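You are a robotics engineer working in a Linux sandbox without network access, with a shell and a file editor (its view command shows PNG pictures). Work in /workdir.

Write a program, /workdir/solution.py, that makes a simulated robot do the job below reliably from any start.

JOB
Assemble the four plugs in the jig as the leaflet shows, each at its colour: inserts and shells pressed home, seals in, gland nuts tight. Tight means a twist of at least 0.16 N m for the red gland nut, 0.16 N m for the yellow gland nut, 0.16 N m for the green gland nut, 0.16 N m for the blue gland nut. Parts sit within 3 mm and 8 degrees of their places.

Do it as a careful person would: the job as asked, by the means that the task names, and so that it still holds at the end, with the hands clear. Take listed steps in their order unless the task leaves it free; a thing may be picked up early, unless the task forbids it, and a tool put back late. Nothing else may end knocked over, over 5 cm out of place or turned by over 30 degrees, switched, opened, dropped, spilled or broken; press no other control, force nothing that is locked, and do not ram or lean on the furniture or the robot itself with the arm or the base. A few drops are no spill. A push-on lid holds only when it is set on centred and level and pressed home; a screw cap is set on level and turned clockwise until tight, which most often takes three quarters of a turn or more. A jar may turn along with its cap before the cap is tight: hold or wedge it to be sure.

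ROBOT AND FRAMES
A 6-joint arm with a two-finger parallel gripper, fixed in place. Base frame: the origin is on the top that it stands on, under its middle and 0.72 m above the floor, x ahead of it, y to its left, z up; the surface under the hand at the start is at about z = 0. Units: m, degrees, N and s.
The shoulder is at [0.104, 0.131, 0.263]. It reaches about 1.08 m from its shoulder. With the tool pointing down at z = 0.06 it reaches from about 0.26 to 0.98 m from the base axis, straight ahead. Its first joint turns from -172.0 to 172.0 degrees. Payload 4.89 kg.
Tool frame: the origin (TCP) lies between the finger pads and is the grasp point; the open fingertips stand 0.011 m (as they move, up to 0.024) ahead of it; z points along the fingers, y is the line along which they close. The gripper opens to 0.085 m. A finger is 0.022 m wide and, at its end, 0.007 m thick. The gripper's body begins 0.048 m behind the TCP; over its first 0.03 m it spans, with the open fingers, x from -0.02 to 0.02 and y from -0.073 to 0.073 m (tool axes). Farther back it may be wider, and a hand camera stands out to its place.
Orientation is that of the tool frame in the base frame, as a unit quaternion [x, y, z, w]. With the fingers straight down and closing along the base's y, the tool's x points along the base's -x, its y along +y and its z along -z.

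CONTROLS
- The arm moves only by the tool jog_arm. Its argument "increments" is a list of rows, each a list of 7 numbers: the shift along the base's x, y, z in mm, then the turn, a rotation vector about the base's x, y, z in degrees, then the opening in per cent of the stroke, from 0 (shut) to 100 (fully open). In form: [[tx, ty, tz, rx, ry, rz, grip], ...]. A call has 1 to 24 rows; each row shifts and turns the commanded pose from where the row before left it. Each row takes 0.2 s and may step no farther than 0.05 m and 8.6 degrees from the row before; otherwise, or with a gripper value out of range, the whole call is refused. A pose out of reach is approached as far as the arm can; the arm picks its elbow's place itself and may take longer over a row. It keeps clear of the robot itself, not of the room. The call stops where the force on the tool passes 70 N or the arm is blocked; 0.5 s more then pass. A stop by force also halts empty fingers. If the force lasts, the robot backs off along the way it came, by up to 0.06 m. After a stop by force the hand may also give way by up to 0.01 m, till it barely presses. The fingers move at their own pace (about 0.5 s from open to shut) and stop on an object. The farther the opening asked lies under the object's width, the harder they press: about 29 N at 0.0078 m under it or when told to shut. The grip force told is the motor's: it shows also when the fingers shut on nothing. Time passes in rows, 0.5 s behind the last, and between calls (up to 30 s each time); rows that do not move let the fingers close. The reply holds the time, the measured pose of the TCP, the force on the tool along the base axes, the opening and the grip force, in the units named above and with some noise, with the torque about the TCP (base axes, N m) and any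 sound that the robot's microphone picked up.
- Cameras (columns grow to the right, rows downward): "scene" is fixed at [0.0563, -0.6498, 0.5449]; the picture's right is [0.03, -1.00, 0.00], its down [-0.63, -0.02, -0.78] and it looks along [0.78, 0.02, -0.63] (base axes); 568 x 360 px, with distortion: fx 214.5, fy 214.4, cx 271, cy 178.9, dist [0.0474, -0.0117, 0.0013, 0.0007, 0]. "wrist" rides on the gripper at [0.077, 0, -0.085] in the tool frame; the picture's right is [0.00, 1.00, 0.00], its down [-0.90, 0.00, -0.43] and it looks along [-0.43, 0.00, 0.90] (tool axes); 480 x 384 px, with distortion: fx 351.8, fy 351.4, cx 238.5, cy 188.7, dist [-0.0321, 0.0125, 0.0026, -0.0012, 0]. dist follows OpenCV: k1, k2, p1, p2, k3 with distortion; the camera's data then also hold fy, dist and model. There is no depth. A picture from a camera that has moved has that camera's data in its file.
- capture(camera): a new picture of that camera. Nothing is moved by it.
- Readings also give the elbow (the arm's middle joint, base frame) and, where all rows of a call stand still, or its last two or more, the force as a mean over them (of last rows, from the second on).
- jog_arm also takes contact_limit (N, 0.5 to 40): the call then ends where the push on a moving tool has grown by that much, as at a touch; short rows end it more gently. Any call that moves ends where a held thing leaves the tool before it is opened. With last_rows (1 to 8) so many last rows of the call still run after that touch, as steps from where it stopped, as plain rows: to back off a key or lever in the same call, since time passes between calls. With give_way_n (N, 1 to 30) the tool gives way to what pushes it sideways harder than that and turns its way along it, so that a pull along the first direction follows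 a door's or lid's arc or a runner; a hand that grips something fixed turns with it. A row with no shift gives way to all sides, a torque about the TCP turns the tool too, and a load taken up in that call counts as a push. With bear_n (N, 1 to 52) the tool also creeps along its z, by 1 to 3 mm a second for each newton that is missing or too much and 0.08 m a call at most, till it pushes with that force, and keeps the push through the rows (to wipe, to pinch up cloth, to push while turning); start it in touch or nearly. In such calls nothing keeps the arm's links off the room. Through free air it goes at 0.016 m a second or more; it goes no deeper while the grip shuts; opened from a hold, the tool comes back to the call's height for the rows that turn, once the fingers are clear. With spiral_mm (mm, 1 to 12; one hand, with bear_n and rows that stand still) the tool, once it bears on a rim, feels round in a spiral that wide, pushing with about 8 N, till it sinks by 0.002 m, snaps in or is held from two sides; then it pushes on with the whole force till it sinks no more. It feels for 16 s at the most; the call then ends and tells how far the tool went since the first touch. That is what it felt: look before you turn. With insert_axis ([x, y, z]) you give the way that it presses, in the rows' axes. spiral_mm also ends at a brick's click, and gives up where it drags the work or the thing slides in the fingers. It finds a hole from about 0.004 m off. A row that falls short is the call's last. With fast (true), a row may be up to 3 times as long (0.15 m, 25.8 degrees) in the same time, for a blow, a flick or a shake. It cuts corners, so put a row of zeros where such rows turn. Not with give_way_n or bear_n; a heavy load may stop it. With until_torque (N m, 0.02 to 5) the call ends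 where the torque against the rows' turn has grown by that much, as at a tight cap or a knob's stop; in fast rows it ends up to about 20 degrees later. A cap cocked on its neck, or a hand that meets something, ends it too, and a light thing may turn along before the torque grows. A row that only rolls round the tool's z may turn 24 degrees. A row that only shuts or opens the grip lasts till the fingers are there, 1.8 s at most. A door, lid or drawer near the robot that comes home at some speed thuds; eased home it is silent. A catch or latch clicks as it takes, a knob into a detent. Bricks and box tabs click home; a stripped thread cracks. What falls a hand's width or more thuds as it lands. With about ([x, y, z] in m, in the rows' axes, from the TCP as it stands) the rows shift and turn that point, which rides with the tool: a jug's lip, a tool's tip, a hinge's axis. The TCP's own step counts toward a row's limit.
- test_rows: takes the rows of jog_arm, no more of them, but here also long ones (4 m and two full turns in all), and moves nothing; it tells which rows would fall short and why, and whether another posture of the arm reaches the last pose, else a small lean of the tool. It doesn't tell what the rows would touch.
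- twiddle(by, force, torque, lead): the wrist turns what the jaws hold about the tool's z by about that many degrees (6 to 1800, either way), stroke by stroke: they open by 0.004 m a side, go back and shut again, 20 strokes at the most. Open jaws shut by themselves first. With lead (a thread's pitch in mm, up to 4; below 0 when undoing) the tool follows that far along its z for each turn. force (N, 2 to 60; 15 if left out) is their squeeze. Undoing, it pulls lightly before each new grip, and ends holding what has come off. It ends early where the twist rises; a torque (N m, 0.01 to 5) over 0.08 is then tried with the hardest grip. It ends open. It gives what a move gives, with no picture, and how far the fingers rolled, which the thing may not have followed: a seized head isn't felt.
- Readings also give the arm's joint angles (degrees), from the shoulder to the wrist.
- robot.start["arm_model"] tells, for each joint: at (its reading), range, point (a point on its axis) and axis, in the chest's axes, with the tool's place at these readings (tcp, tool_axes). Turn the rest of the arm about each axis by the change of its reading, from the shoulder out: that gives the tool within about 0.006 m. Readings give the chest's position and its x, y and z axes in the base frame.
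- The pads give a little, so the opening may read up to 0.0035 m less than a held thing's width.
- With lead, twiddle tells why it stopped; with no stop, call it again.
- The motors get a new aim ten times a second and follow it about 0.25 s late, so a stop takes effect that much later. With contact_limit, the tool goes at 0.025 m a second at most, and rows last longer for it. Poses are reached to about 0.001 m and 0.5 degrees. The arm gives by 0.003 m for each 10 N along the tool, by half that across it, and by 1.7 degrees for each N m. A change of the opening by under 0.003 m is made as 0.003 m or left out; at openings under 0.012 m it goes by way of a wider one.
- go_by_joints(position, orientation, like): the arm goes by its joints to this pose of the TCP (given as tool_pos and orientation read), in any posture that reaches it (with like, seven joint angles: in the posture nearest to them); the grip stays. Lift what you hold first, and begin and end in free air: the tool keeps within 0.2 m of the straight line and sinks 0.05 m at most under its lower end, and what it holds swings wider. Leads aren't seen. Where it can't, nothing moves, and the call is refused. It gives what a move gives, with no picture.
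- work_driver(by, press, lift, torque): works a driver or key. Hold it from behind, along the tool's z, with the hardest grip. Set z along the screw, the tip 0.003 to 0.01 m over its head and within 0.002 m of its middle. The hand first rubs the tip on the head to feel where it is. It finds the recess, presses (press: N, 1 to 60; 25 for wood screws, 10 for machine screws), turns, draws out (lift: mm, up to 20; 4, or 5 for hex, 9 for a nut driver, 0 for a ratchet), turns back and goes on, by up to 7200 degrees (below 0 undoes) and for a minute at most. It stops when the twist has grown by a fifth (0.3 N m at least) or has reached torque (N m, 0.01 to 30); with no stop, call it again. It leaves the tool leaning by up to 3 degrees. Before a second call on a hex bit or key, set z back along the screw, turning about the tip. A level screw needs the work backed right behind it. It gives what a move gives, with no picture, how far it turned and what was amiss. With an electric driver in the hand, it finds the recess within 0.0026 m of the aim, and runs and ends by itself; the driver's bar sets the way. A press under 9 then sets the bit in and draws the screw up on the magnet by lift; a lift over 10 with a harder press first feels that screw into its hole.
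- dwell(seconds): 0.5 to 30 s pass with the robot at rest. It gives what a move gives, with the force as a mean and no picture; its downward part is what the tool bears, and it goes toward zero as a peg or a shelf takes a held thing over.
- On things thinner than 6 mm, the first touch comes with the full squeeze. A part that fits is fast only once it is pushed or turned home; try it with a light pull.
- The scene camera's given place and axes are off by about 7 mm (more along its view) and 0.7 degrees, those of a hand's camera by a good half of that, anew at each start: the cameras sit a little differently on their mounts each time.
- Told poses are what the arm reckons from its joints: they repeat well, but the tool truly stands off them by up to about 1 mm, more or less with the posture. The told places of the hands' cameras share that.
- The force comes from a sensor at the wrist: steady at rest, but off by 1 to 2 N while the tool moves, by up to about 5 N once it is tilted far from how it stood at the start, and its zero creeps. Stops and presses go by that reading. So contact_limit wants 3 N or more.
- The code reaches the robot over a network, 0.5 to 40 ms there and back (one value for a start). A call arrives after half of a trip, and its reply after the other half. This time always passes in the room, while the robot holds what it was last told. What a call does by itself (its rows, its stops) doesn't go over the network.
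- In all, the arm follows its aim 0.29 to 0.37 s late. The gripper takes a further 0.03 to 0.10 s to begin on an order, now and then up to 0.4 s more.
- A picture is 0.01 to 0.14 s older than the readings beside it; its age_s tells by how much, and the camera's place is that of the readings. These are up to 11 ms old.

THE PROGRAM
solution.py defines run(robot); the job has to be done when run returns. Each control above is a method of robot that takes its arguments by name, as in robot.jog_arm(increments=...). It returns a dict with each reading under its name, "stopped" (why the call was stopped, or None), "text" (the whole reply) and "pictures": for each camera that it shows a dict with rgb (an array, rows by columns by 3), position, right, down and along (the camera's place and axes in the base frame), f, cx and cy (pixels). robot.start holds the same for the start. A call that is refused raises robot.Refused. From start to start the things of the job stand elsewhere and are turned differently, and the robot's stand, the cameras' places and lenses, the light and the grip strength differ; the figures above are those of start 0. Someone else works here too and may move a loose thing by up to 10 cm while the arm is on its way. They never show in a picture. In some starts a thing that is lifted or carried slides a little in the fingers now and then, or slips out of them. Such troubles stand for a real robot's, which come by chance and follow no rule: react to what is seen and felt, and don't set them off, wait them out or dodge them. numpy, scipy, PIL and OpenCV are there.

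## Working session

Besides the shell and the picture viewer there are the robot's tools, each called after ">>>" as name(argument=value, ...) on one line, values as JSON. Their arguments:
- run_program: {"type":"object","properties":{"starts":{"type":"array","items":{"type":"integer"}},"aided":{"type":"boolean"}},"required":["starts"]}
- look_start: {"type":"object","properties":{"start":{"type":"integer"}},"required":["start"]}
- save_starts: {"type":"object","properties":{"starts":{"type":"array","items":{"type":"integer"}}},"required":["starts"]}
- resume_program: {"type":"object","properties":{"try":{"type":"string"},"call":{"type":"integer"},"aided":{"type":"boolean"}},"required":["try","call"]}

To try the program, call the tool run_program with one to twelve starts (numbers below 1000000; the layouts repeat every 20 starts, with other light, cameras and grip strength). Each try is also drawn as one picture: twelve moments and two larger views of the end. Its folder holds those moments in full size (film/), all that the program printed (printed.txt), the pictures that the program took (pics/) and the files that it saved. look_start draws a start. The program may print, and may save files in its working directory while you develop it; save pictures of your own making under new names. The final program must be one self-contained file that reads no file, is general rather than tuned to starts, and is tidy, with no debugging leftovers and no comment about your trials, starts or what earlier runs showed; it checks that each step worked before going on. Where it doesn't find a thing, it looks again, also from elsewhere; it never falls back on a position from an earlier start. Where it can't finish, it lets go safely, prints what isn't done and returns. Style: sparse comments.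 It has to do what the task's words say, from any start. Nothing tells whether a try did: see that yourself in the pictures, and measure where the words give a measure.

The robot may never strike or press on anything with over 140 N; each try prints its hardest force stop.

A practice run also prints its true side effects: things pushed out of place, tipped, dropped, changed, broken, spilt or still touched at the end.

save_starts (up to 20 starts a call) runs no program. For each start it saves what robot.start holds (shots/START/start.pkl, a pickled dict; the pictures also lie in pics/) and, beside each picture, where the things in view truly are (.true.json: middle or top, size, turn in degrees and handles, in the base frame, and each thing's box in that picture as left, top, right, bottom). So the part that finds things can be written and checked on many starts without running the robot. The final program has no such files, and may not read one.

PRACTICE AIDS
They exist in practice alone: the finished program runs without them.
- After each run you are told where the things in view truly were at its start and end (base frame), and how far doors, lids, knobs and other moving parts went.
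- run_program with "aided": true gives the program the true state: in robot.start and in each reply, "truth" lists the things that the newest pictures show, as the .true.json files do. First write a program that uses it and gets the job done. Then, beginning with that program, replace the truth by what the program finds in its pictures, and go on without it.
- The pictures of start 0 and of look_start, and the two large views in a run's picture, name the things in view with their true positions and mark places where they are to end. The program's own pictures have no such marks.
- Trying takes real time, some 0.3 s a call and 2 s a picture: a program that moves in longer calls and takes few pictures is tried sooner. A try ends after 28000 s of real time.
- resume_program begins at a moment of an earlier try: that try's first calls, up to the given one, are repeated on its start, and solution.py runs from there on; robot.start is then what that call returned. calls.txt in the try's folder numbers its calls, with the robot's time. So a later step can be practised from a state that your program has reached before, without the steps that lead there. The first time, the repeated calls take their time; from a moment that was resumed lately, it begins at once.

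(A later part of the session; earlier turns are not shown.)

```bash
cd /workdir && cp tmp/final_v4.py solution.py && wc -l solution.py src/*.py && cat build.sh && cat dev_main.py && cat tmp/exp063.py | tail -150
```

```text
  1947 solution.py
   103 src/10_head.py
   119 src/15_hand.py
    95 src/20_view.py
    99 src/30_jig.py
   114 src/40_parts.py
   240 src/45_fit.py
   163 src/50_bench.py
   202 src/60_arm.py
   107 src/70_stock.py
   131 src/75_grasp.py
   373 src/80_handling.py
   201 src/90_job.py
  3894 total
#!/bin/bash
# concatenates the sources; with no argument into lib.py (for offline work), with "final" into solution.py
cd /workdir
cat src/*.py > lib.py
if [ "$1" = final ]; then cp lib.py solution.py; fi
import sys; sys.path.insert(0,'/workdir')
import lib
from lib import *
from dev import *
def run(robot):
    t0=time.time(); spy=Spy(robot); watch(lib,spy); import os; int(os.getcwd().split('start')[-1])>=2000 and drops(lib,spy)
    lib.print=lambda *a:(say('PRINT',*a),'not done' in str(a) and print(*a))
    try: lib.run(spy)
    except Exception: say(traceback.format_exc()); print(traceback.format_exc()[-600:])
    say('real',time.time()-t0,'cpu',time.process_time()); print('real',round(time.time()-t0),'cpu',round(time.process_time()),'calls',spy.n)
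import sys; sys.path.insert(0,'/workdir')
from lib import *
from dev import *
def run(robot):
    spy=Spy(robot)
    arm=Arm(spy); rest=np.zeros(4)
    def truth(tag):
        r=spy.capture(camera='wrist'); T={t['name']:t for t in r['truth']}; t=T.get('yellow pin insert'); b=T.get('slotted block')
        cv2.imwrite(f'e_{spy.n:03d}.jpg',r['pictures']['wrist']['rgb'][:,:,::-1])
        load=arm.load-rest
        say('TRUTH',spy.n,tag,t and np.array(t['centre'])*1000,t and (t['yaw'],t['tilt']),'F',load[:3],'T',arm.reply['wrist_torque'],'gap',round(arm.gap,1),'tip',arm.pose.to_world([0,0,fingertip(37)])); return t
    c=np.array([208.,-202,27.6])
    R1=rot_z(299)@TOOL_DOWN@rot_y(16)
    contact=np.array([0,0,fingertip(31)-4.2]); tool=Pose(R1,c+8*UP-R1@contact)
    arm.asked_gap=42
    arm.follow(swing(arm.aim,tool.shifted([60,-60,150]))); arm.follow(swing(arm.aim,tool.shifted(40*UP))); arm.anchor(); truth('start'); arm.line(tool,10,contact_limit=5)
    arm.set_gap(20); arm.line(arm.aim.shifted([26,-22,0.5]),8); arm.set_gap(44); arm.lift(45,10)
    t=truth('dragged'); c=np.array(t['centre'])*1000
    yaw=91.0
    along=rot_z(yaw-90)[:,0]; across=np.cross(UP,along)
    R0=rot_z(yaw+180)@TOOL_DOWN
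    mid=np.r_[c[:2],24]-3*across
    level=Pose(R0,mid+fingertip(37)*UP)
    arm.asked_gap=42
    arm.follow(swing(arm.aim,level.shifted(35*UP))); arm.anchor(); rest=arm.load
    arm.line(level.shifted(3*UP),10,contact_limit=5)
    arm.set_gap(40)
    arm.line(level.shifted(-4*UP),2,contact_limit=3); print('touch',arm.pose.p[2]-level.p[2])
    dz=arm.pose.p[2]-level.p[2]; level=level.shifted((dz+0.3)*UP); mid=mid+0*UP
    def about(pose,point,deg): R=turn(across,deg); return Pose(R@pose.R,point+R@(pose.p-point))
    def bear(force):
        for _ in range(8):
            lack=force-(arm.load-rest)[2]
            if abs(lack)<2.5: break
            arm.lift(-np.clip(lack/2.7,-2,2))
    for k in range(8):
        arm.set_gap(22); truth('gripped')
        P=15; TH=22
        bear(P); base=arm.aim
        poses=[about(base,mid+26*along-P/2.7*UP,th) for th in np.linspace(0,TH,12)[1:]]
        if k<2:
            for i,q in enumerate(poses):
                arm.follow([q]); 
                if i%2==0: truth(f'   th {2*i+2}')
        else: arm.follow(poses); truth('lifted')
        bear(6); top=arm.aim
        arm.follow([about(top,mid+3*UP,-th) for th in np.linspace(0,TH,12)[1:]]); truth('returned')
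        bear(0); arm.set_gap(44)
        arm.line(level.shifted(4*UP),3); arm.anchor(); arm.line(level.shifted(0.8*UP),2,contact_limit=4)
    arm.lift(45,10); truth('end')
```

```bash
cd /workdir && cat src/90_job.py
```

```text
# ---------------------------------------------------------------- the job

STEPS = (INSERT, SHELL, SEAL, NUT)
LOOKOUTS = (-75, -50, -25, 0, 25, 50)


def lookout(heading):
    """A pose close to the arm's base, clear of the bench's furnishings, from which the hand's camera looks outwards."""
    return Pose(rot_z(heading), SHOULDER * [1, 1, 0]) @ Pose(rot_y(-15) @ TOOL_DOWN, [340, 0, 290])


class Job:
    def __init__(self, robot):
        self.arm = Arm(robot)
        self.pilot = self.bench = self.stock = self.handler = None
        self.stations, self.levels = {}, [-0.4]
        self.done = {colour: 0 for colour in COLOURS}
        self.mishaps = (Trouble, robot.Refused, ValueError, cv2.error)

    def jig_guesses(self):
        """Draws the hand in and looks round; yields sure finds at once, doubtful ones last."""
        arm, doubtful = self.arm, []
        start = np.clip(bearing(arm.aim.p - SHOULDER), LOOKOUTS[0] + 5, LOOKOUTS[-1])
        arm.follow(swing(arm.aim, Pose(rolled(-UP, lookout(start).p, arm.roll), lookout(start).p)))
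        for heading in sorted(LOOKOUTS, key=lambda heading: abs(heading - start)):
            arm.follow(swing(arm.aim, lookout(heading)))
            for score, jig in spot_jig(arm.picture(), SHOULDER + 600 * rot_z(heading)[:, 0], 450, 5)[:1]:
                if score > 0.72:
                    yield jig
                if score > 0.35:
                    doubtful.append((score, heading, jig))
        for _, heading, jig in sorted(doubtful, key=first, reverse=True):
            arm.follow(swing(arm.aim, lookout(heading)))
            yield jig

    def measure_jig(self, jig):
        """Looks at the jig from all round; that also tells how the hand's camera truly sits."""
        arm = self.arm
        self.pilot = Pilot(arm, Bench(jig))
        view = self.pilot.look(jig.p, 330, azimuth=bearing(jig.R[:, 1]))
        found = spot_jig(view, jig.p, 300, 3) if view else []
        if not found:
            raise Trouble("the jig is not there")
        jig = self.pilot.bench.jig = found[0][1]
        arm.bench_tint = view.bench_tint
        views, heading = [view], bearing(-arm.aim.R[:, 0]) + arm.roll
        for roll, slant_wanted in [(-135, 22), (-80, 42), (-45, 22), (45, 22), (90, 42), (135, 22)][::-1 if arm.roll > 0 else 1]:
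            views += filter(None, [self.pilot.look(jig.p, 270, slant_wanted, heading - roll)])
        jig, arm.mount = calibrate(views, jig, arm.mount)
        return jig, views

    def get_ready(self):
        for guess in self.jig_guesses():
            try:
                jig, views = self.measure_jig(guess)
                break
            except self.mishaps as trouble:
                print(f"Looking for the jig again: {trouble}.")
        else:
            raise Trouble("the jig was not found")
        self.bench = self.pilot.bench = Bench(jig)
        self.bench.carve(views)
        self.stations = {colour: jig @ Pose(np.eye(3), [STATIONS[i], 0, 0]) for colour, i in station_colours(views, jig).items()}
        self.stock = Stock(self.pilot)
        self.handler = Handler(self.stock)
        self.attempt(self.stock.take, views)

    def count_as_on(self, part, colour, R):
        part.station = colour
        self.stock.put(part, Pose(R, self.stations[colour].p + HOME_HEIGHT[part.shape] * UP))

    def choose(self, shape, colour):
        """The part that goes on a plug next, or is on it already."""
        stock = self.stock
        fitting = [part for part in stock.parts if part.shape is shape and part.colour in (colour, "black") and part.station in (None, colour)]
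        if set(stock.missing()) - stock.unfound or all(part.pose is None for part in fitting):
            stock.take()
        found = [part for part in fitting if part.pose is not None]
        if not found:
            # It may have slipped onto its plug; whether it has is felt next.
            self.count_as_on(fitting[0], colour, self.stations[colour].R)
            return fitting[0]
        return min(found, key=lambda part: (part.station is None, part.tries, np.linalg.norm(part.centre - self.stations[colour].p)))

    def move_on(self, part, colour):
        """Takes a part one stage nearer to its plug; tells whether it snapped home there."""
        handler = self.handler
        self.stock.locate(part)
        if self.bench.is_wedged(part):
            raise Trouble(f"the {part} is wedged in the block")
        planner = Planner(self.bench, part, self.stations[colour])
        grasp = handler.reach(part, planner)
        if grasp is None:
            part.failed_grasps.clear()
            handler.nudge(part)
            return False
        if self.stock.has_moved(part, self.arm.picture()):
            raise Trouble(f"the {part} has moved")
        handler.pick(part, grasp)
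        place, is_home = handler.carry(planner)
        if not is_home:
            part.rests.append(place)
            handler.set_down(place)
            return False
        snaps = self.arm.snaps
        handler.fit(place)
        handler.let_go(ENTRY[part.shape] + 15)
        self.count_as_on(part, colour, place.R)
        return self.arm.snaps == snaps + 1 and not self.arm.popped and part.shape in (INSERT, SHELL)

    def feel(self, part, force, highest):
        """Presses on a part of a plug; returns how far above its place it stands, going by the parts that were felt to be home."""
        level = self.handler.press(part, force)
        height = level - np.median(self.levels)
        if abs(height) < 1.5:
            self.levels.append(level)
        if not -2.2 < height < highest:
            part.station = None
            self.stock.put(part, None)
            raise Trouble(f"the {part} does not sit on its plug")
        return height

    def take_off(self, part, height):
        """Lifts a part that sits askew off its plug, for a fresh start."""
        self.stock.put(part, part.pose.shifted(height * UP))
        planner, part.station = Planner(self.bench, part, self.stations[part.station]), None
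        grasp = self.handler.reach(part, planner)
        if grasp is not None:
            self.handler.pick(part, grasp)

    def fasten(self, nut):
        arm, height, home, in_doubt = self.arm, RISES[NUT][0], nut.pose, False
        for _ in range(5):
            self.stock.put(nut, home.shifted(height * UP))
            twist = self.attempt(Wrench(self.handler, nut).tighten, in_doubt) or 0.0
            self.stock.put(nut, home)
            snaps = arm.snaps
            height = self.feel(nut, 22 if twist > TIGHT else 8, 11)
            in_doubt = twist <= TIGHT or height > 1.4
            if not in_doubt and arm.snaps == snaps and not arm.popped:
                return
        raise Trouble(f"the {nut} does not come tight")

    def install(self, shape, colour):
        part, snapped = self.choose(shape, colour), False
        part.tries += 1
        for _ in range(5):
            if part.station is None:
                snapped = self.move_on(part, colour)
        if part.station is None:
            raise Trouble(f"could not bring the {part} to its plug")
        if shape is NUT:
            self.fasten(part)
        elif not snapped:
            height = self.feel(part, 12 if shape is SEAL else 32, 25)
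            if height > 1.5:
                self.take_off(part, height)
                raise Trouble(f"the {part} did not go home")
        self.done[colour] += 1

    def attempt(self, step, *arguments):
        try:
            return step(*arguments)
        except self.mishaps as trouble:
            print(f"Trouble: {trouble}.")
            self.recover()
            return None

    def recover(self):
        """Gets the hand empty and into free air."""
        arm, pilot = self.arm, self.pilot
        for _ in range(3):
            if pilot.held and self.handler.is_holding():
                arm.lift(15, 10, contact_limit=10)
                with contextlib.suppress(*self.mishaps):
                    self.handler.put_away()
        pilot.held = None
        arm.set_gap(min(arm.gap + 8, FULL_GAP))
        lowest = arm.aim.to_world(hand_points(arm.gap))[:, 2].min()
        arm.lift(max(110 - lowest, 1), 10, contact_limit=12)

    def assemble(self):
        self.get_ready()
        for stage, shape in enumerate(STEPS):
            for colour in list(np.repeat(COLOURS, 2)) * 4:
                if self.done[colour] == stage:
                    self.attempt(self.install, shape, colour)
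        self.arm.lift(60, 10, contact_limit=12)
        self.pilot.look(self.bench.jig.p + 50 * UP, 330, 8, bearing(self.bench.jig.R[:, 1]))


def run(robot):
    job = Job(robot)
    try:
        job.assemble()
    except job.mishaps as trouble:
        print(f"Stopped: {trouble}.")
    for colour, count in job.done.items():
        print(f"{colour} plug:", "not done: " + ", ".join(shape.name for shape in STEPS[count:]) if count < len(STEPS) else "assembled")
```

```bash
cd /workdir && cat src/10_head.py src/15_hand.py src/50_bench.py src/60_arm.py
```

```text
"""Assembles four plugs in their jig: inserts, shells, seals, gland nuts. Lengths are in mm."""
import contextlib
import copy
import itertools
import re

import cv2
import numpy as np
from scipy import ndimage
from scipy.optimize import least_squares
from scipy.spatial.transform import Rotation

COLOURS = ("red", "yellow", "green", "blue")
UP = np.array([0.0, 0.0, 1.0])
TOOL_DOWN = np.diag([-1.0, 1.0, -1.0])

JIG_HALF = (148.0, 35.5)
JIG_HEIGHT = 26.0
STATIONS = (-111.0, -37.0, 37.0, 111.0)
PATCH_Y, PATCH_HALF = -29.4, (17.0, 5.5)
PIN_X = 9.5
BLOCK_HALF, BLOCK_HEIGHT = 62.0, 24.0
LEAFLET_HALF, LEAFLET_HEIGHT, LEAFLET_SLOPE = 210.0, 275.0, 2.0


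class Trouble(Exception):
    """A step did not work out."""


def turn(axis, degrees):
    """Rotation matrices about an axis; broadcasts over the angles."""
    axis = np.asarray(axis, float)
    vec = np.radians(np.asarray(degrees, float))[..., None] * axis / np.linalg.norm(axis, axis=-1, keepdims=True)
    return Rotation.from_rotvec(vec.reshape(-1, 3)).as_matrix().reshape(vec.shape[:-1] + (3, 3))


def rot_z(degrees):
    return turn(UP, degrees)


def rot_y(degrees):
    return turn([0, 1, 0], degrees)


def from_rotvec(degrees):
    return Rotation.from_rotvec(degrees, degrees=True).as_matrix()


def to_rotvec(R):
    return Rotation.from_matrix(R).as_rotvec(degrees=True)


def unit(v):
    return v / np.maximum(np.linalg.norm(v, axis=-1, keepdims=True), 1e-9)


def wrap(degrees, period=360.0):
    return (degrees + period / 2) % period - period / 2


def bearing(v):
    return np.degrees(np.arctan2(v[..., 1], v[..., 0]))


def slant(v):
    """Angle between a direction and the vertical."""
    return np.degrees(np.arccos(np.clip(v[..., 2], -1, 1)))


def ramp(x, zero, one):
    return np.clip((x - zero) / (one - zero), 0, 1)


def first(item):
    return item[0]


def grid(*axes):
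    return np.stack(np.meshgrid(*axes, indexing="ij"), -1).reshape(-1, len(axes)).astype(float)


class Pose:
    def __init__(self, R, p):
        self.R, self.p = np.asarray(R, float), np.asarray(p, float)

    def __matmul__(self, other):
        return Pose(self.R @ other.R, self.R @ other.p + self.p)

    def inverse(self):
        return Pose(self.R.T, -self.R.T @ self.p)

    def to_world(self, points):
        return np.asarray(points, float) @ self.R.T + self.p

    def to_local(self, points):
        return (np.asarray(points, float) - self.p) @ self.R

    def shifted(self, by):
        return Pose(self.R, self.p + by)

    @property
    def axis(self):
        return self.R[:, 2]


# ---------------------------------------------------------------- the robot's build

SHOULDER = np.array([60.0, 0.0, 263.0])
UPPER_ARM, FOREARM, SIDE_STEP, WRIST_LINK, HAND_LENGTH = 425.0, 392.0, 133.0, 100.0, 242.0
PLATE_CENTRE, PLATE_HALF = np.array([0.0, -30.0, 87.0]), np.array([153.0, 187.0, 19.0])
FOOT_RADIUS, TURRET_RADIUS, TURRET_HEIGHT = 112.0, 135.0, 281.0
# The first joint's limit at the camera mast, by the slope of the upper arm.
MAST_SLOPES, MAST_HEADINGS = (30, 50, 64, 72, 78, 88, 98, 108, 120), (-127, -115, -107.5, -107.5, -113, -113, -105.5, -105.5, -112)
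MAX_ROLL = 170.0
FULL_GAP = 85.0


def from_base(points):
    """Distance from the arm's base: a round foot, a plate that overhangs the bench, and the turret on that."""
    z = points[..., 2]
    plate = np.linalg.norm(np.maximum(np.abs(points - PLATE_CENTRE) - PLATE_HALF, 0), axis=-1)
    foot = np.linalg.norm(points[..., :2], axis=-1) - FOOT_RADIUS
    turret = np.linalg.norm((points - SHOULDER)[..., :2], axis=-1) - TURRET_RADIUS
    return np.minimum(plate, np.where(z < PLATE_CENTRE[2], foot, np.where(z < TURRET_HEIGHT, turret, np.inf)))


def fingertip(gap):
    """How far the fingertips stand ahead of the TCP."""
    return np.sqrt(57.15 ** 2 - ((gap - 11) / 2) ** 2) - 32.85


def finger_sections(gap):
    """Cross-sections of one finger from its tip back: (z, half width, inner y, outer y)."""
    tip, inner = fingertip(gap), gap / 2
    return np.array([(tip, 11, inner, inner + 7.5), (tip - 12, 11, inner, inner + 7.5),
                     (tip - 15, 11, inner, inner + 11.5), (tip - 34, 13.5, inner, inner + 16),
                     (tip - 42, 15, inner, inner + 29), (-48, 20, 0.7 * inner, max(inner + 32, 58)),
                     (-72, 20, 0.7 * inner, max(inner + 32, 64))])


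def finger_outline(gap):
    z, half, inner, outer = finger_sections(gap).T
    return np.array([[np.c_[sx * half, sy * y, z] for sx, y in ((-1, inner), (1, inner), (1, outer), (-1, outer))]
                     for sy in (-1, 1)]).transpose(0, 2, 1, 3)


def hand_points(gap):
    """Points on the fingers, the gripper's body and its camera, in the tool frame."""
    sections = finger_sections(gap)
    points = []
    for back in (0, 6, 12, 16, 25, 34, 42, 52, 64, 78, 90):
        z = sections[0, 0] - back
        half, inner, outer = (np.interp(-z, -sections[:, 0], sections[:, i]) for i in (1, 2, 3))
        across = np.linspace(inner, outer, 2 + int((outer - inner) / 14))
        points.append(grid(np.linspace(-half, half, 5 if back == 0 else 3), np.r_[across, -across], [z]))
    ring = rot_z(np.arange(0, 360, 30))[:, :, 0] * 42
    points += [ring - z * UP for z in (74, 100, 130, 160, 190)]
    points += [grid([-20, 0, 20], [-14, 0, 14], [-48]), grid([-62, -48], [-25, 0, 25], [-66, -118]),
               grid([62, 84, 106], [-46, -23, 0, 23, 46], [-66, -104])]
    return np.concatenate(points)


class Posture:
    """The arm's joints for one or many tool poses."""

    def __init__(self, R, p):
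        z = R[..., 2]
        self.wrist = p - HAND_LENGTH * z
        flat = self.wrist - SHOULDER
        radius = np.hypot(flat[..., 0], flat[..., 1])
        self.heading = bearing(flat) - np.degrees(np.arcsin(np.minimum(SIDE_STEP / radius, 1)))
        frame = rot_z(self.heading)
        ahead, self.left = frame[..., 0], frame[..., 1]
        self.out = unit(np.cross(z, self.left))
        self.roll = np.degrees(np.arctan2((R[..., 1] * self.out).sum(-1), -(R[..., 0] * self.out).sum(-1)))
        self.knuckle = self.wrist - WRIST_LINK * self.out - SIDE_STEP * self.left
        span = self.knuckle - SHOULDER
        length = np.linalg.norm(span, axis=-1)
        bend = np.arccos(np.clip((UPPER_ARM ** 2 + length ** 2 - FOREARM ** 2) / (2 * UPPER_ARM * length), -1, 1))
        rise = np.arctan2(span[..., 2], (span * ahead).sum(-1)) + bend
        self.elbow = SHOULDER + UPPER_ARM * (np.cos(rise)[..., None] * ahead + np.sin(rise)[..., None] * UP)
        fold = (unit(self.knuckle - self.elbow) * -self.out).sum(-1)
        from_mast = self.heading - np.interp(np.degrees(rise), MAST_SLOPES, MAST_HEADINGS)
        self.strain = ramp(length, 770, 810) + ramp(length, 220, 155) + ramp(radius, 260, 190) + 0.5 * ramp(from_mast, 4, 0)
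        self.in_reach = ((length < 810) & (length > 155) & (radius > 190) & (from_mast > 0) & (self.heading < 100)
                         & (np.abs(self.roll) <= MAX_ROLL) & (np.abs((z * self.left).sum(-1)) < 0.83) & (fold < 0.3))

    def links(self):
        """Centres of balls of radius 60 that cover the elbow, the forearm and the wrist."""
        housing = [self.elbow + y * self.left for y in (165, 85)]
        forearm = [self.elbow + t * (self.knuckle - self.elbow) for t in (0, 0.25, 0.5, 0.7, 0.85, 1)]
        return np.stack(housing + forearm + [self.knuckle + y * self.left for y in (65, SIDE_STEP)] + [self.wrist], -2)


def rolled(z, p, roll):
    """The orientations with this finger direction and this angle of the last joint."""
    out = Posture(np.stack([z, z, z], -1), p).out
    x = (turn(z, roll) @ -out[..., None])[..., 0]
    return np.stack([x, np.cross(z, x), z], -1)


def straight(a, b, step=45.0, step_degrees=8.0):
    spin = to_rotvec(b.R @ a.R.T)
    count = int(max(1, np.ceil(np.linalg.norm(b.p - a.p) / step), np.ceil(np.linalg.norm(spin) / step_degrees)))
    return [Pose(from_rotvec(spin * t) @ a.R, a.p + t * (b.p - a.p)) for t in np.arange(1, count + 1) / count]


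def swing(a, b):
    """Poses on an arc round the arm's base, along which the last joint stays in its range; none where it would have to jump."""
    ends = []
    for pose in (a, b):
        flat = pose.p - SHOULDER
        ends.append(np.r_[bearing(flat), np.hypot(*flat[:2]), pose.p[2], pose.axis @ rot_z(bearing(flat)), Posture(pose.R, pose.p).roll])
    for count in range(1, 120):
        v = ends[0] + np.linspace(0, 1, count + 1)[:, None] * (ends[1] - ends[0])
        frames = rot_z(v[:, 0])
        p = frames[:, :, 0] * v[:, 1:2] + v[:, 2:3] * UP + SHOULDER * [1, 1, 0]
        R = rolled(unit((frames @ v[:, 3:6, None])[..., 0]), p, v[:, 6])
        spins = np.linalg.norm(to_rotvec(R[1:] @ R[:-1].transpose(0, 2, 1)), axis=1)
        if np.linalg.norm(np.diff(p, axis=0), axis=1).max() < 48 and spins.max() < 8.4 and count > abs(v[-1, 6] - v[0, 6]) / 30:
            return [Pose(*pose) for pose in zip(R[1:], p[1:])]
    return []


# ---------------------------------------------------------------- what stands on the bench

class Bench:
    """A height map laid along the jig; y runs from the jig towards the leaflet and the wall."""
    HALF, COARSE, FINE = np.array([760.0, 560.0]), 5.0, 1.25
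    LEVELS = np.r_[np.arange(0, 91, 3), 100, 115, 130, 160, 190, 220, 250, 280]
    UNKNOWN, FRONT, WALL = 110.0, -325.0, 415.0
    # The shelf on the wall: its front edge, and the free height under it and its brackets by y.
    SHELF_EDGE, UNDER_SHELF = 193.0, ((245, 395), (605, 425))

    def __init__(self, jig):
        self.jig = jig
        self.frame = Pose(jig.R, jig.p * [1, 1, 0])
        self.local = level_grid((0, 0), self.HALF, self.COARSE, 0)
        self.cells = self.frame.to_world(self.local)
        self.carved = np.full(self.cells.shape[:2], self.UNKNOWN)
        self.parts, self.block = [], None
        self.leaflet, self.leaflet_half = self.frame @ Pose(np.eye(3), [0, 145, 0]), LEAFLET_HALF + 160
        self.fields = {}

    def changed(self):
        self.fields = {}

    def carved_by(self, views, heights, white_from):
        """Whatever lies on a ray that ends on bare bench is free air. Glare counts as bench up to the y where white things may stand."""
        heights = heights.copy()
        for view, (glare, limit) in itertools.product(views, ((0, np.inf), (1, white_from))):
            bare = cv2.erode(((view.shade("bench") + glare * view.shade("glare")) * view.clear > 0.5).astype(np.float32), np.ones((3, 3)))
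            for z in (0, 12, 25, 40, 60, 80):
                todo = (heights > z) & (self.local[..., 1] < limit)
                heights[todo] = np.where(view.at(bare, self.cells[todo] + z * UP) > 0.5, z, heights[todo])
        return heights

    def carve(self, views):
        self.carved = self.carved_by(views, self.carved, 270)
        self.changed()

    def match(self, solid, ignored, yaws, outside):
        """Where a footprint fits best: solid within, free round it. Outside tells how far points lie beyond it."""
        around = level_grid((0, 0), (250, 120), self.COARSE, 0)
        guesses = []
        for yaw in yaws:
            beyond = outside(*(around @ rot_z(yaw)).transpose(2, 0, 1)[:2])
            inner, ring = (cv2.filter2D(np.where(ignored, 0.6, image), -1, where / where.sum())
                           for image, where in ((solid, beyond < 0), (~solid, (beyond > 0) & (beyond < 15))))
            score = inner ** 3 * ring * (np.abs(self.local[..., :2]) < (480, 280)).all(-1)
            guesses.append((score.max(), Pose(self.frame.R @ rot_z(yaw), self.cells[np.unravel_index(score.argmax(), score.shape)])))
        return max(guesses, key=first)

    def find_furnishings(self, views):
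        """Places the leaflet by its foot, and the slotted block."""
        heights = self.carved_by(views, np.full(self.carved.shape, self.UNKNOWN), 150)
        x, y = np.moveaxis(self.local[..., :2], -1, 0)
        score, foot = self.match(heights > 0, (y < 100) | (y > 320) | (np.abs(x) > 400), np.arange(-12, 12.1, 0.5),
                                 lambda x, y: np.where(y > 25, 99, np.maximum(np.abs(x) - LEAFLET_HALF, -y)))
        if score > 0.6:
            self.leaflet, self.leaflet_half = foot, LEAFLET_HALF
        ignored = self.covered(self.boxes()[:1], 0) | (from_base(self.cells) < 70)
        score, pose = self.match(heights > BLOCK_HEIGHT + 1, ignored, np.arange(0, 90, 3.0), lambda x, y: np.maximum(np.abs(x), np.abs(y)) - BLOCK_HALF)
        views = best_views(views, pose.p, 70, 6)
        if score > 0.45 and views:
            self.block = fit_edges(BLOCK, pose.shifted(BLOCK_HEIGHT / 2 * UP), views, [6, 6, 0.2, 0, 0, 5], reach=4)
        self.changed()

    def behind_leaflet(self, points, margin):
        x, y = np.moveaxis(self.leaflet.to_local(points)[..., :2], -1, 0)
        return np.where(np.abs(x) < self.leaflet_half + margin, np.maximum(y + margin, 0), 0)

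    def boxes(self):
        return [(self.jig, JIG_HALF, JIG_HEIGHT)] + ([(self.block, (BLOCK_HALF, BLOCK_HALF), BLOCK_HEIGHT)] if self.block else [])

    def covered(self, boxes, margin):
        return np.any([(np.abs(pose.to_local(self.cells)[..., :2]) < np.add(half, margin)).all(-1) for pose, half, _ in boxes], 0)

    def in_the_open(self, points):
        """Which points lie on the bench, the jig or the block, rather than on the leaflet or the robot."""
        low = ndimage.uniform_filter(((self.carved < 25) | self.covered(self.boxes(), 0)).astype(np.float32), 13)
        is_low = ndimage.map_coordinates(low, (self.to_index(points) * self.FINE / self.COARSE).T, order=0) > 0.3
        return is_low & (self.behind_leaflet(points, 0) < 3) & (from_base(points) > 20)

    def is_wedged(self, part):
        """Whether an insert's pins clamp the wall between one of the block's slots and its edge."""
        if part.shape is not INSERT or not self.block or slant(part.pose.axis) > 12 or part.centre[2] > BLOCK_HEIGHT + 9:
            return False
        beyond = np.abs(self.block.to_local(part.pose.to_world([[-PIN_X, 0, 0], [PIN_X, 0, 0]]))[:, :2]).max(1) - BLOCK_HALF
        return beyond.min() < -11 and beyond.max() > -4

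    def placed_parts(self):
        return [part for part in self.parts if part.pose is not None]

    def round_about(self, part):
        return np.linalg.norm((self.cells - part.centre)[..., :2], axis=-1) < part.shape.radius + 20

    def strange_things(self, leaflet_margin):
        """Heights of everything but the jig, the block and the parts."""
        heights, y = self.carved.copy(), self.local[..., 1]
        heights[ndimage.binary_opening(heights == self.UNKNOWN, np.ones((20, 20))) & (y > 150)] = LEAFLET_HEIGHT
        heights[self.covered(self.boxes(), 20) | (self.behind_leaflet(self.cells, 25) > 0) | (y < self.FRONT)] = 0
        for part in self.placed_parts():
            heights[self.round_about(part)] = 0
        heights = np.maximum(heights, np.minimum(LEAFLET_SLOPE * self.behind_leaflet(self.cells, leaflet_margin), LEAFLET_HEIGHT))
        heights[y > self.WALL] = 999
        return heights

    def to_index(self, points):
        return (self.frame.to_local(points)[..., :2] + self.HALF) / self.FINE

    def heights(self, without):
        size = (2 * self.HALF / self.FINE).astype(int) + 1
        # For a part that has proved hard to get at, the hand may go closer to the leaflet.
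        heights = self.strange_things(np.interp(without.tries if without else 0, (1, 3), (10, 2)))
        heights = cv2.resize(heights.astype(np.float32), tuple(size[::-1]), interpolation=cv2.INTER_NEAREST)
        patches = [(pose.to_world(grid([-half[0], half[0]], [-half[1], half[1]], [0])), top) for pose, half, top in self.boxes()]
        for part in self.placed_parts():
            if part is not without:
                patches += [(points, points[:, 2].max()) for points in part.solids()]
        for points, top in patches:
            corners = self.to_index(points)[:, ::-1]
            low = np.clip(corners.min(0).astype(int), 0, size[::-1] - 1)
            window = heights[low[1]:max(int(corners[:, 1].max()) + 2, 0), low[0]:max(int(corners[:, 0].max()) + 2, 0)]
            if window.size:
                stamp = np.zeros(window.shape, np.float32)
                cv2.fillConvexPoly(stamp, cv2.convexHull(((corners - low) * 16).round().astype(np.int32)), float(top), shift=4)
                np.maximum(window, stamp, out=window)
        return heights

    def from_things(self, points, without):
        """Level distance from each point to the nearest thing that reaches up to it."""
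        if without not in self.fields:
            heights = self.heights(without)
            self.fields = {**dict(list(self.fields.items())[-1:]), without: np.array([
                (4 * self.FINE * cv2.distanceTransform((heights <= level).astype(np.uint8), cv2.DIST_L2, 5).clip(0, 50)).astype(np.uint8)
                for level in self.LEVELS])}
        field = self.fields[without]
        i, j = np.moveaxis(np.clip(self.to_index(points).round().astype(int), 0, np.array(field.shape[1:]) - 1), -1, 0)
        level = np.searchsorted(self.LEVELS, points[..., 2] - 1.5, "right") - 1
        return np.where(level < 0, -1.0, field[level, i, j] / 4 - self.FINE / 2)

    def clearance(self, points, without=None):
        return np.minimum(self.from_things(points, without), from_base(points) - 1)

    def work_spot(self, without):
        """A free and handy place in front of the jig."""
        spots = self.frame.to_world(grid(np.arange(-200, 201, 20), np.arange(-240, -90, 20), [0]))
        around = np.concatenate([RADIALS * radius + height * UP for radius, height in ((0, 2), (50, 2), (100, 20), (160, 50))])
        free = np.minimum(self.clearance(spots[:, None] + around, without), 30).mean(1)
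        free += np.minimum(self.clearance(spots + 2 * UP, without), 50)
        free -= 30 * ramp(Posture(TOOL_DOWN, spots).heading, -88, -103) + np.abs(np.linalg.norm((spots - SHOULDER)[:, :2], axis=1) - 520) / 60
        for earlier in without.rests[:-1]:
            free -= 12 * ramp(np.linalg.norm((spots - earlier.p)[:, :2], axis=1), 120, 0)
        return spots[np.argmax(free)]

    def room(self, R, p, points, without=None):
        """For tool poses, the least clearance of these tool points and of the arm; negative out of reach."""
        posture = Posture(R, p)
        hand = self.clearance(points @ np.swapaxes(R, -1, -2) + p[..., None, :], without).min(-1)
        links = posture.links()
        arm_clear = (self.from_things(links[..., 5:, :] - 58 * UP, without) > 55).all(-1)
        y, z = self.frame.to_local(links)[..., 1] + 60, links[..., 2] + 60
        from_shelf = np.maximum(self.SHELF_EDGE - y, np.interp(y, *self.UNDER_SHELF) - z).min(-1)
        return np.where(posture.in_reach & arm_clear, np.minimum(hand, from_shelf), -9.0)


# ---------------------------------------------------------------- moving and looking

class Arm:
    """Keeps track of the commanded pose, which the rows of jog_arm build on."""

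    def __init__(self, robot):
        self.robot = robot
        self.reply = robot.start
        self.aim, self.aim_known = self.pose, False
        self.asked_gap = self.gap
        self.snaps = self.popped = 0
        self.told_mount = self.mount = self.pose.inverse() @ told_camera(robot.start["pictures"]["wrist"])
        self.bench_tint = None

    @property
    def pose(self):
        return Pose(Rotation.from_quat(self.reply["orientation"]).as_matrix(), 1000 * np.array(self.reply["tool_pos"]))

    @property
    def gap(self):
        return 1000 * self.reply["opening"]

    @property
    def load(self):
        """The force on the tool, and the torque about the vertical."""
        return np.r_[self.reply["force"], self.reply["wrist_torque"][2]]

    @property
    def roll(self):
        return Posture(self.aim.R, self.aim.p).roll

    def note(self, reply):
        """Keeps a reply, and count of the push fits heard to snap in and of those that have popped out."""
        self.reply = reply
        for sound in re.findall("snap|pop", "".join(re.findall("heard:.*", reply["text"]))):
            self.snaps += sound == "snap"
            self.popped = max(self.popped + (1 if sound == "pop" else -1), 0)

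    def rows(self, poses):
        grip = float(np.clip(100 * self.asked_gap / FULL_GAP, 0, 100))
        return [[*(b.p - a.p).tolist(), *to_rotvec(b.R @ a.R.T).tolist(), grip] for a, b in zip([self.aim] + poses, poses)]

    def follow(self, poses, **options):
        """Runs through the poses; tells whether the call ran to its end."""
        for begin in range(0, len(poses), 24):
            chunk = poses[begin:begin + 24]
            self.note(self.robot.jog_arm(increments=self.rows(chunk), **options))
            start, self.aim = self.aim, chunk[-1]
            if self.reply["stopped"] and "contact_limit" in options:
                way = unit(self.aim.p - start.p)
                self.aim, self.aim_known = Pose(self.aim.R, start.p + way * (way @ (self.pose.p - start.p))), False
                return False
            if self.reply["stopped"] or "fall short" in self.reply["text"]:
                self.aim, self.aim_known = self.pose, False
                return False
        return True

    def line(self, goal, step=45.0, **options):
        return self.follow(straight(self.aim, goal, step), **options)

    def lift(self, by, step=45.0, **options):
        return self.line(self.aim.shifted(by * UP), step, **options)

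    def steer(self, point, goal):
        """Moves by what a point of the tool measurably lacks to its goal; the joints' play is not chased."""
        lack = goal - self.pose.to_world(point)
        lack[:2] = unit(lack[:2]) * max(np.linalg.norm(lack[:2]) - 0.4, 0)
        if np.linalg.norm(lack) > 0.15:
            self.line(self.aim.shifted(lack), 10, contact_limit=5)

    def set_gap(self, gap):
        self.asked_gap = gap
        self.follow([self.aim] * 2)

    def anchor(self):
        """Makes the commanded pose exactly known again; the hand has to be in free air."""
        if self.aim_known and np.linalg.norm(self.aim.p - self.pose.p) < 1.3 and np.linalg.norm(to_rotvec(self.aim.R @ self.pose.R.T)) < 0.8:
            return
        try:
            self.note(self.robot.go_by_joints(position=(self.aim.p / 1000).tolist(), like=list(self.reply["joint angles"]),
                                              orientation=Rotation.from_matrix(self.aim.R).as_quat().tolist()))
            self.aim_known = True
        except self.robot.Refused:
            self.aim = self.pose

    def can_follow(self, poses):
        spread = [poses[i] for i in np.unique(np.linspace(len(poses) - 1, 0, min(len(poses), 24)).round().astype(int))]
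        try:
            return "would fall short" not in self.robot.test_rows(increments=self.rows(spread))
        except self.robot.Refused:
            return True

    def picture(self, mask_fingers=True):
        picture = self.robot.capture(camera="wrist")["pictures"]["wrist"]
        tool = Pose(told_camera(picture).R @ self.told_mount.R.T, self.pose.p)
        view = View(picture, tool @ self.mount, self.bench_tint)
        view.tool = tool
        fingers = finger_outline(self.gap) if mask_fingers else []
        return view.without([tool.to_world(np.concatenate(piece)) for finger in fingers for piece in zip(finger, finger[1:])])


def stack(poses):
    return np.array([pose.R for pose in poses]), np.array([pose.p for pose in poses])


class Pilot:
    """Finds free ways over the bench and places to look from."""

    def __init__(self, arm, bench):
        self.arm, self.bench = arm, bench
        self.held, self.in_hand = None, None

    def outline(self, gap):
        points = hand_points(gap)
        return np.r_[points, self.in_hand.to_world(self.held.shape.hull[::4])] if self.held else points

    def ways(self, a, b):
        """Ways between two poses: direct, over the top, and round by the front of the bench, if need be wide of the leaflet."""
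        frame = self.bench.frame
        routes = [[]]
        for front, wide in ((np.inf, 0), (90, 0), (90, 40), (-60, 0), (-60, 40)):
            for height in (85, 100, 115, 130, 145, 170, 210, 250, 295):
                sides = []
                for end in (a, b):
                    x, y, z = frame.to_local(end.p)
                    x += wide * np.sign(x) * (y > 130)
                    sides.append([Pose(end.R, frame.to_world(p)) for p in ((x, y, max(z, min(height, 145))), (x, min(y, front), max(z, height)))])
                if front == np.inf and height < 200:
                    routes += [sides[0][1:], sides[1][1:]]
                routes.append(sides[0] + sides[1][::-1])
        for route in routes:
            stops = [a] + route + [b]
            legs = [swing(s, t) for s, t in zip(stops, stops[1:]) if np.abs(s.p - t.p).max() + np.abs(s.R - t.R).max() > 1e-6]
            if all(legs):
                yield sum(legs, [])

    def way_to(self, goal, gap):
        points = self.outline(gap)
        start = self.arm.aim
        ends = self.bench.room(*stack([start, goal]), points)
        tight, refusals = [], 0
        for way in self.ways(start, goal):
            if not way:
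                return [goal]
            R, p = stack([pose for s, t in zip([start] + way, way) for pose in straight(s, t, 16, 4)])
            travelled = [np.linalg.norm((p - end.p)[:, :2], axis=1) + 2 * np.linalg.norm(to_rotvec(R @ end.R.T), axis=1) for end in (start, goal)]
            room = self.bench.room(R, p - np.minimum(np.min(travelled, 0) / 5, 12)[:, None] * UP, points)
            allowed = np.min([end - 1.5 + 0.1 * t for end, t in zip(ends, travelled)], 0)
            if (room >= np.minimum(allowed, 15)).all():
                if self.arm.can_follow(way):
                    return way
                refusals += 1
                if refusals == 3:
                    return None
            elif (room >= np.minimum(allowed, 5)).all():
                tight.append(way)
        return next((way for way in tight[:3] if self.arm.can_follow(way)), None)

    def go(self, goal, gap=None):
        """Travels to the goal; tells whether there was a way."""
        arm = self.arm
        way = self.way_to(goal, arm.gap if gap is None else max(gap, arm.gap))
        if way is None:
            return False
        if gap is not None:
            arm.asked_gap = gap
        if not arm.follow(way + [goal]):
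            raise Trouble("the arm was stopped on its way: " + str(arm.reply["stopped"]))
        arm.anchor()
        return True

    def look(self, target, distance, slant_wanted=22.0, azimuth=None, unlike=()):
        """A picture of a point from the handiest free place, or None."""
        arm = self.arm
        options = grid(np.arange(0, 360, 15), [8, 22, 32, 42, 52, 62], [1, 1.25, 1.6])
        azimuths, slants, farther = options.T
        sight = arm.mount.R @ unit(np.array([0, -0.1, 1]))
        R = rot_z(azimuths) @ rot_y(np.degrees(np.arctan2(-sight[0], sight[2])) - slants) @ TOOL_DOWN
        rays = R @ sight
        p = target - rays * (distance * farther)[:, None] - R @ arm.mount.p
        cost = np.abs(slants - slant_wanted) / 10 + 6 * (farther - 1) + effort(arm.aim, R, p) / 2 + 2 * Posture(R, p).strain
        if azimuth is not None:
            cost += np.abs(wrap(azimuths - azimuth)) / 8
        for view in unlike:
            cost += 10 * ramp(np.degrees(np.arccos(np.clip(rays @ unit(target - view.camera.p), -1, 1))), 42, 10)
        cost[self.bench.room(R, p - 10 * UP, self.outline(FULL_GAP)) < 15] = np.inf
        cost[~Posture(R, p).in_reach] = np.inf
        for best in np.argsort(cost)[:6]:
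            if np.isfinite(cost[best]) and self.go(Pose(R[best], p[best]), FULL_GAP):
                view = arm.picture()
                self.bench.carve([view])
                return view
        return None


def effort(start, R, p):
    """Roughly the seconds that the arm takes from a pose to others."""
    roll = np.abs(Posture(R, p).roll - Posture(start.R, start.p).roll)
    lean = np.degrees(np.arccos(np.clip(R[..., 2] @ start.axis, -1, 1)))
    return np.maximum(np.hypot(roll, lean) / 42, np.linalg.norm(p - start.p, axis=-1) / 240)
```

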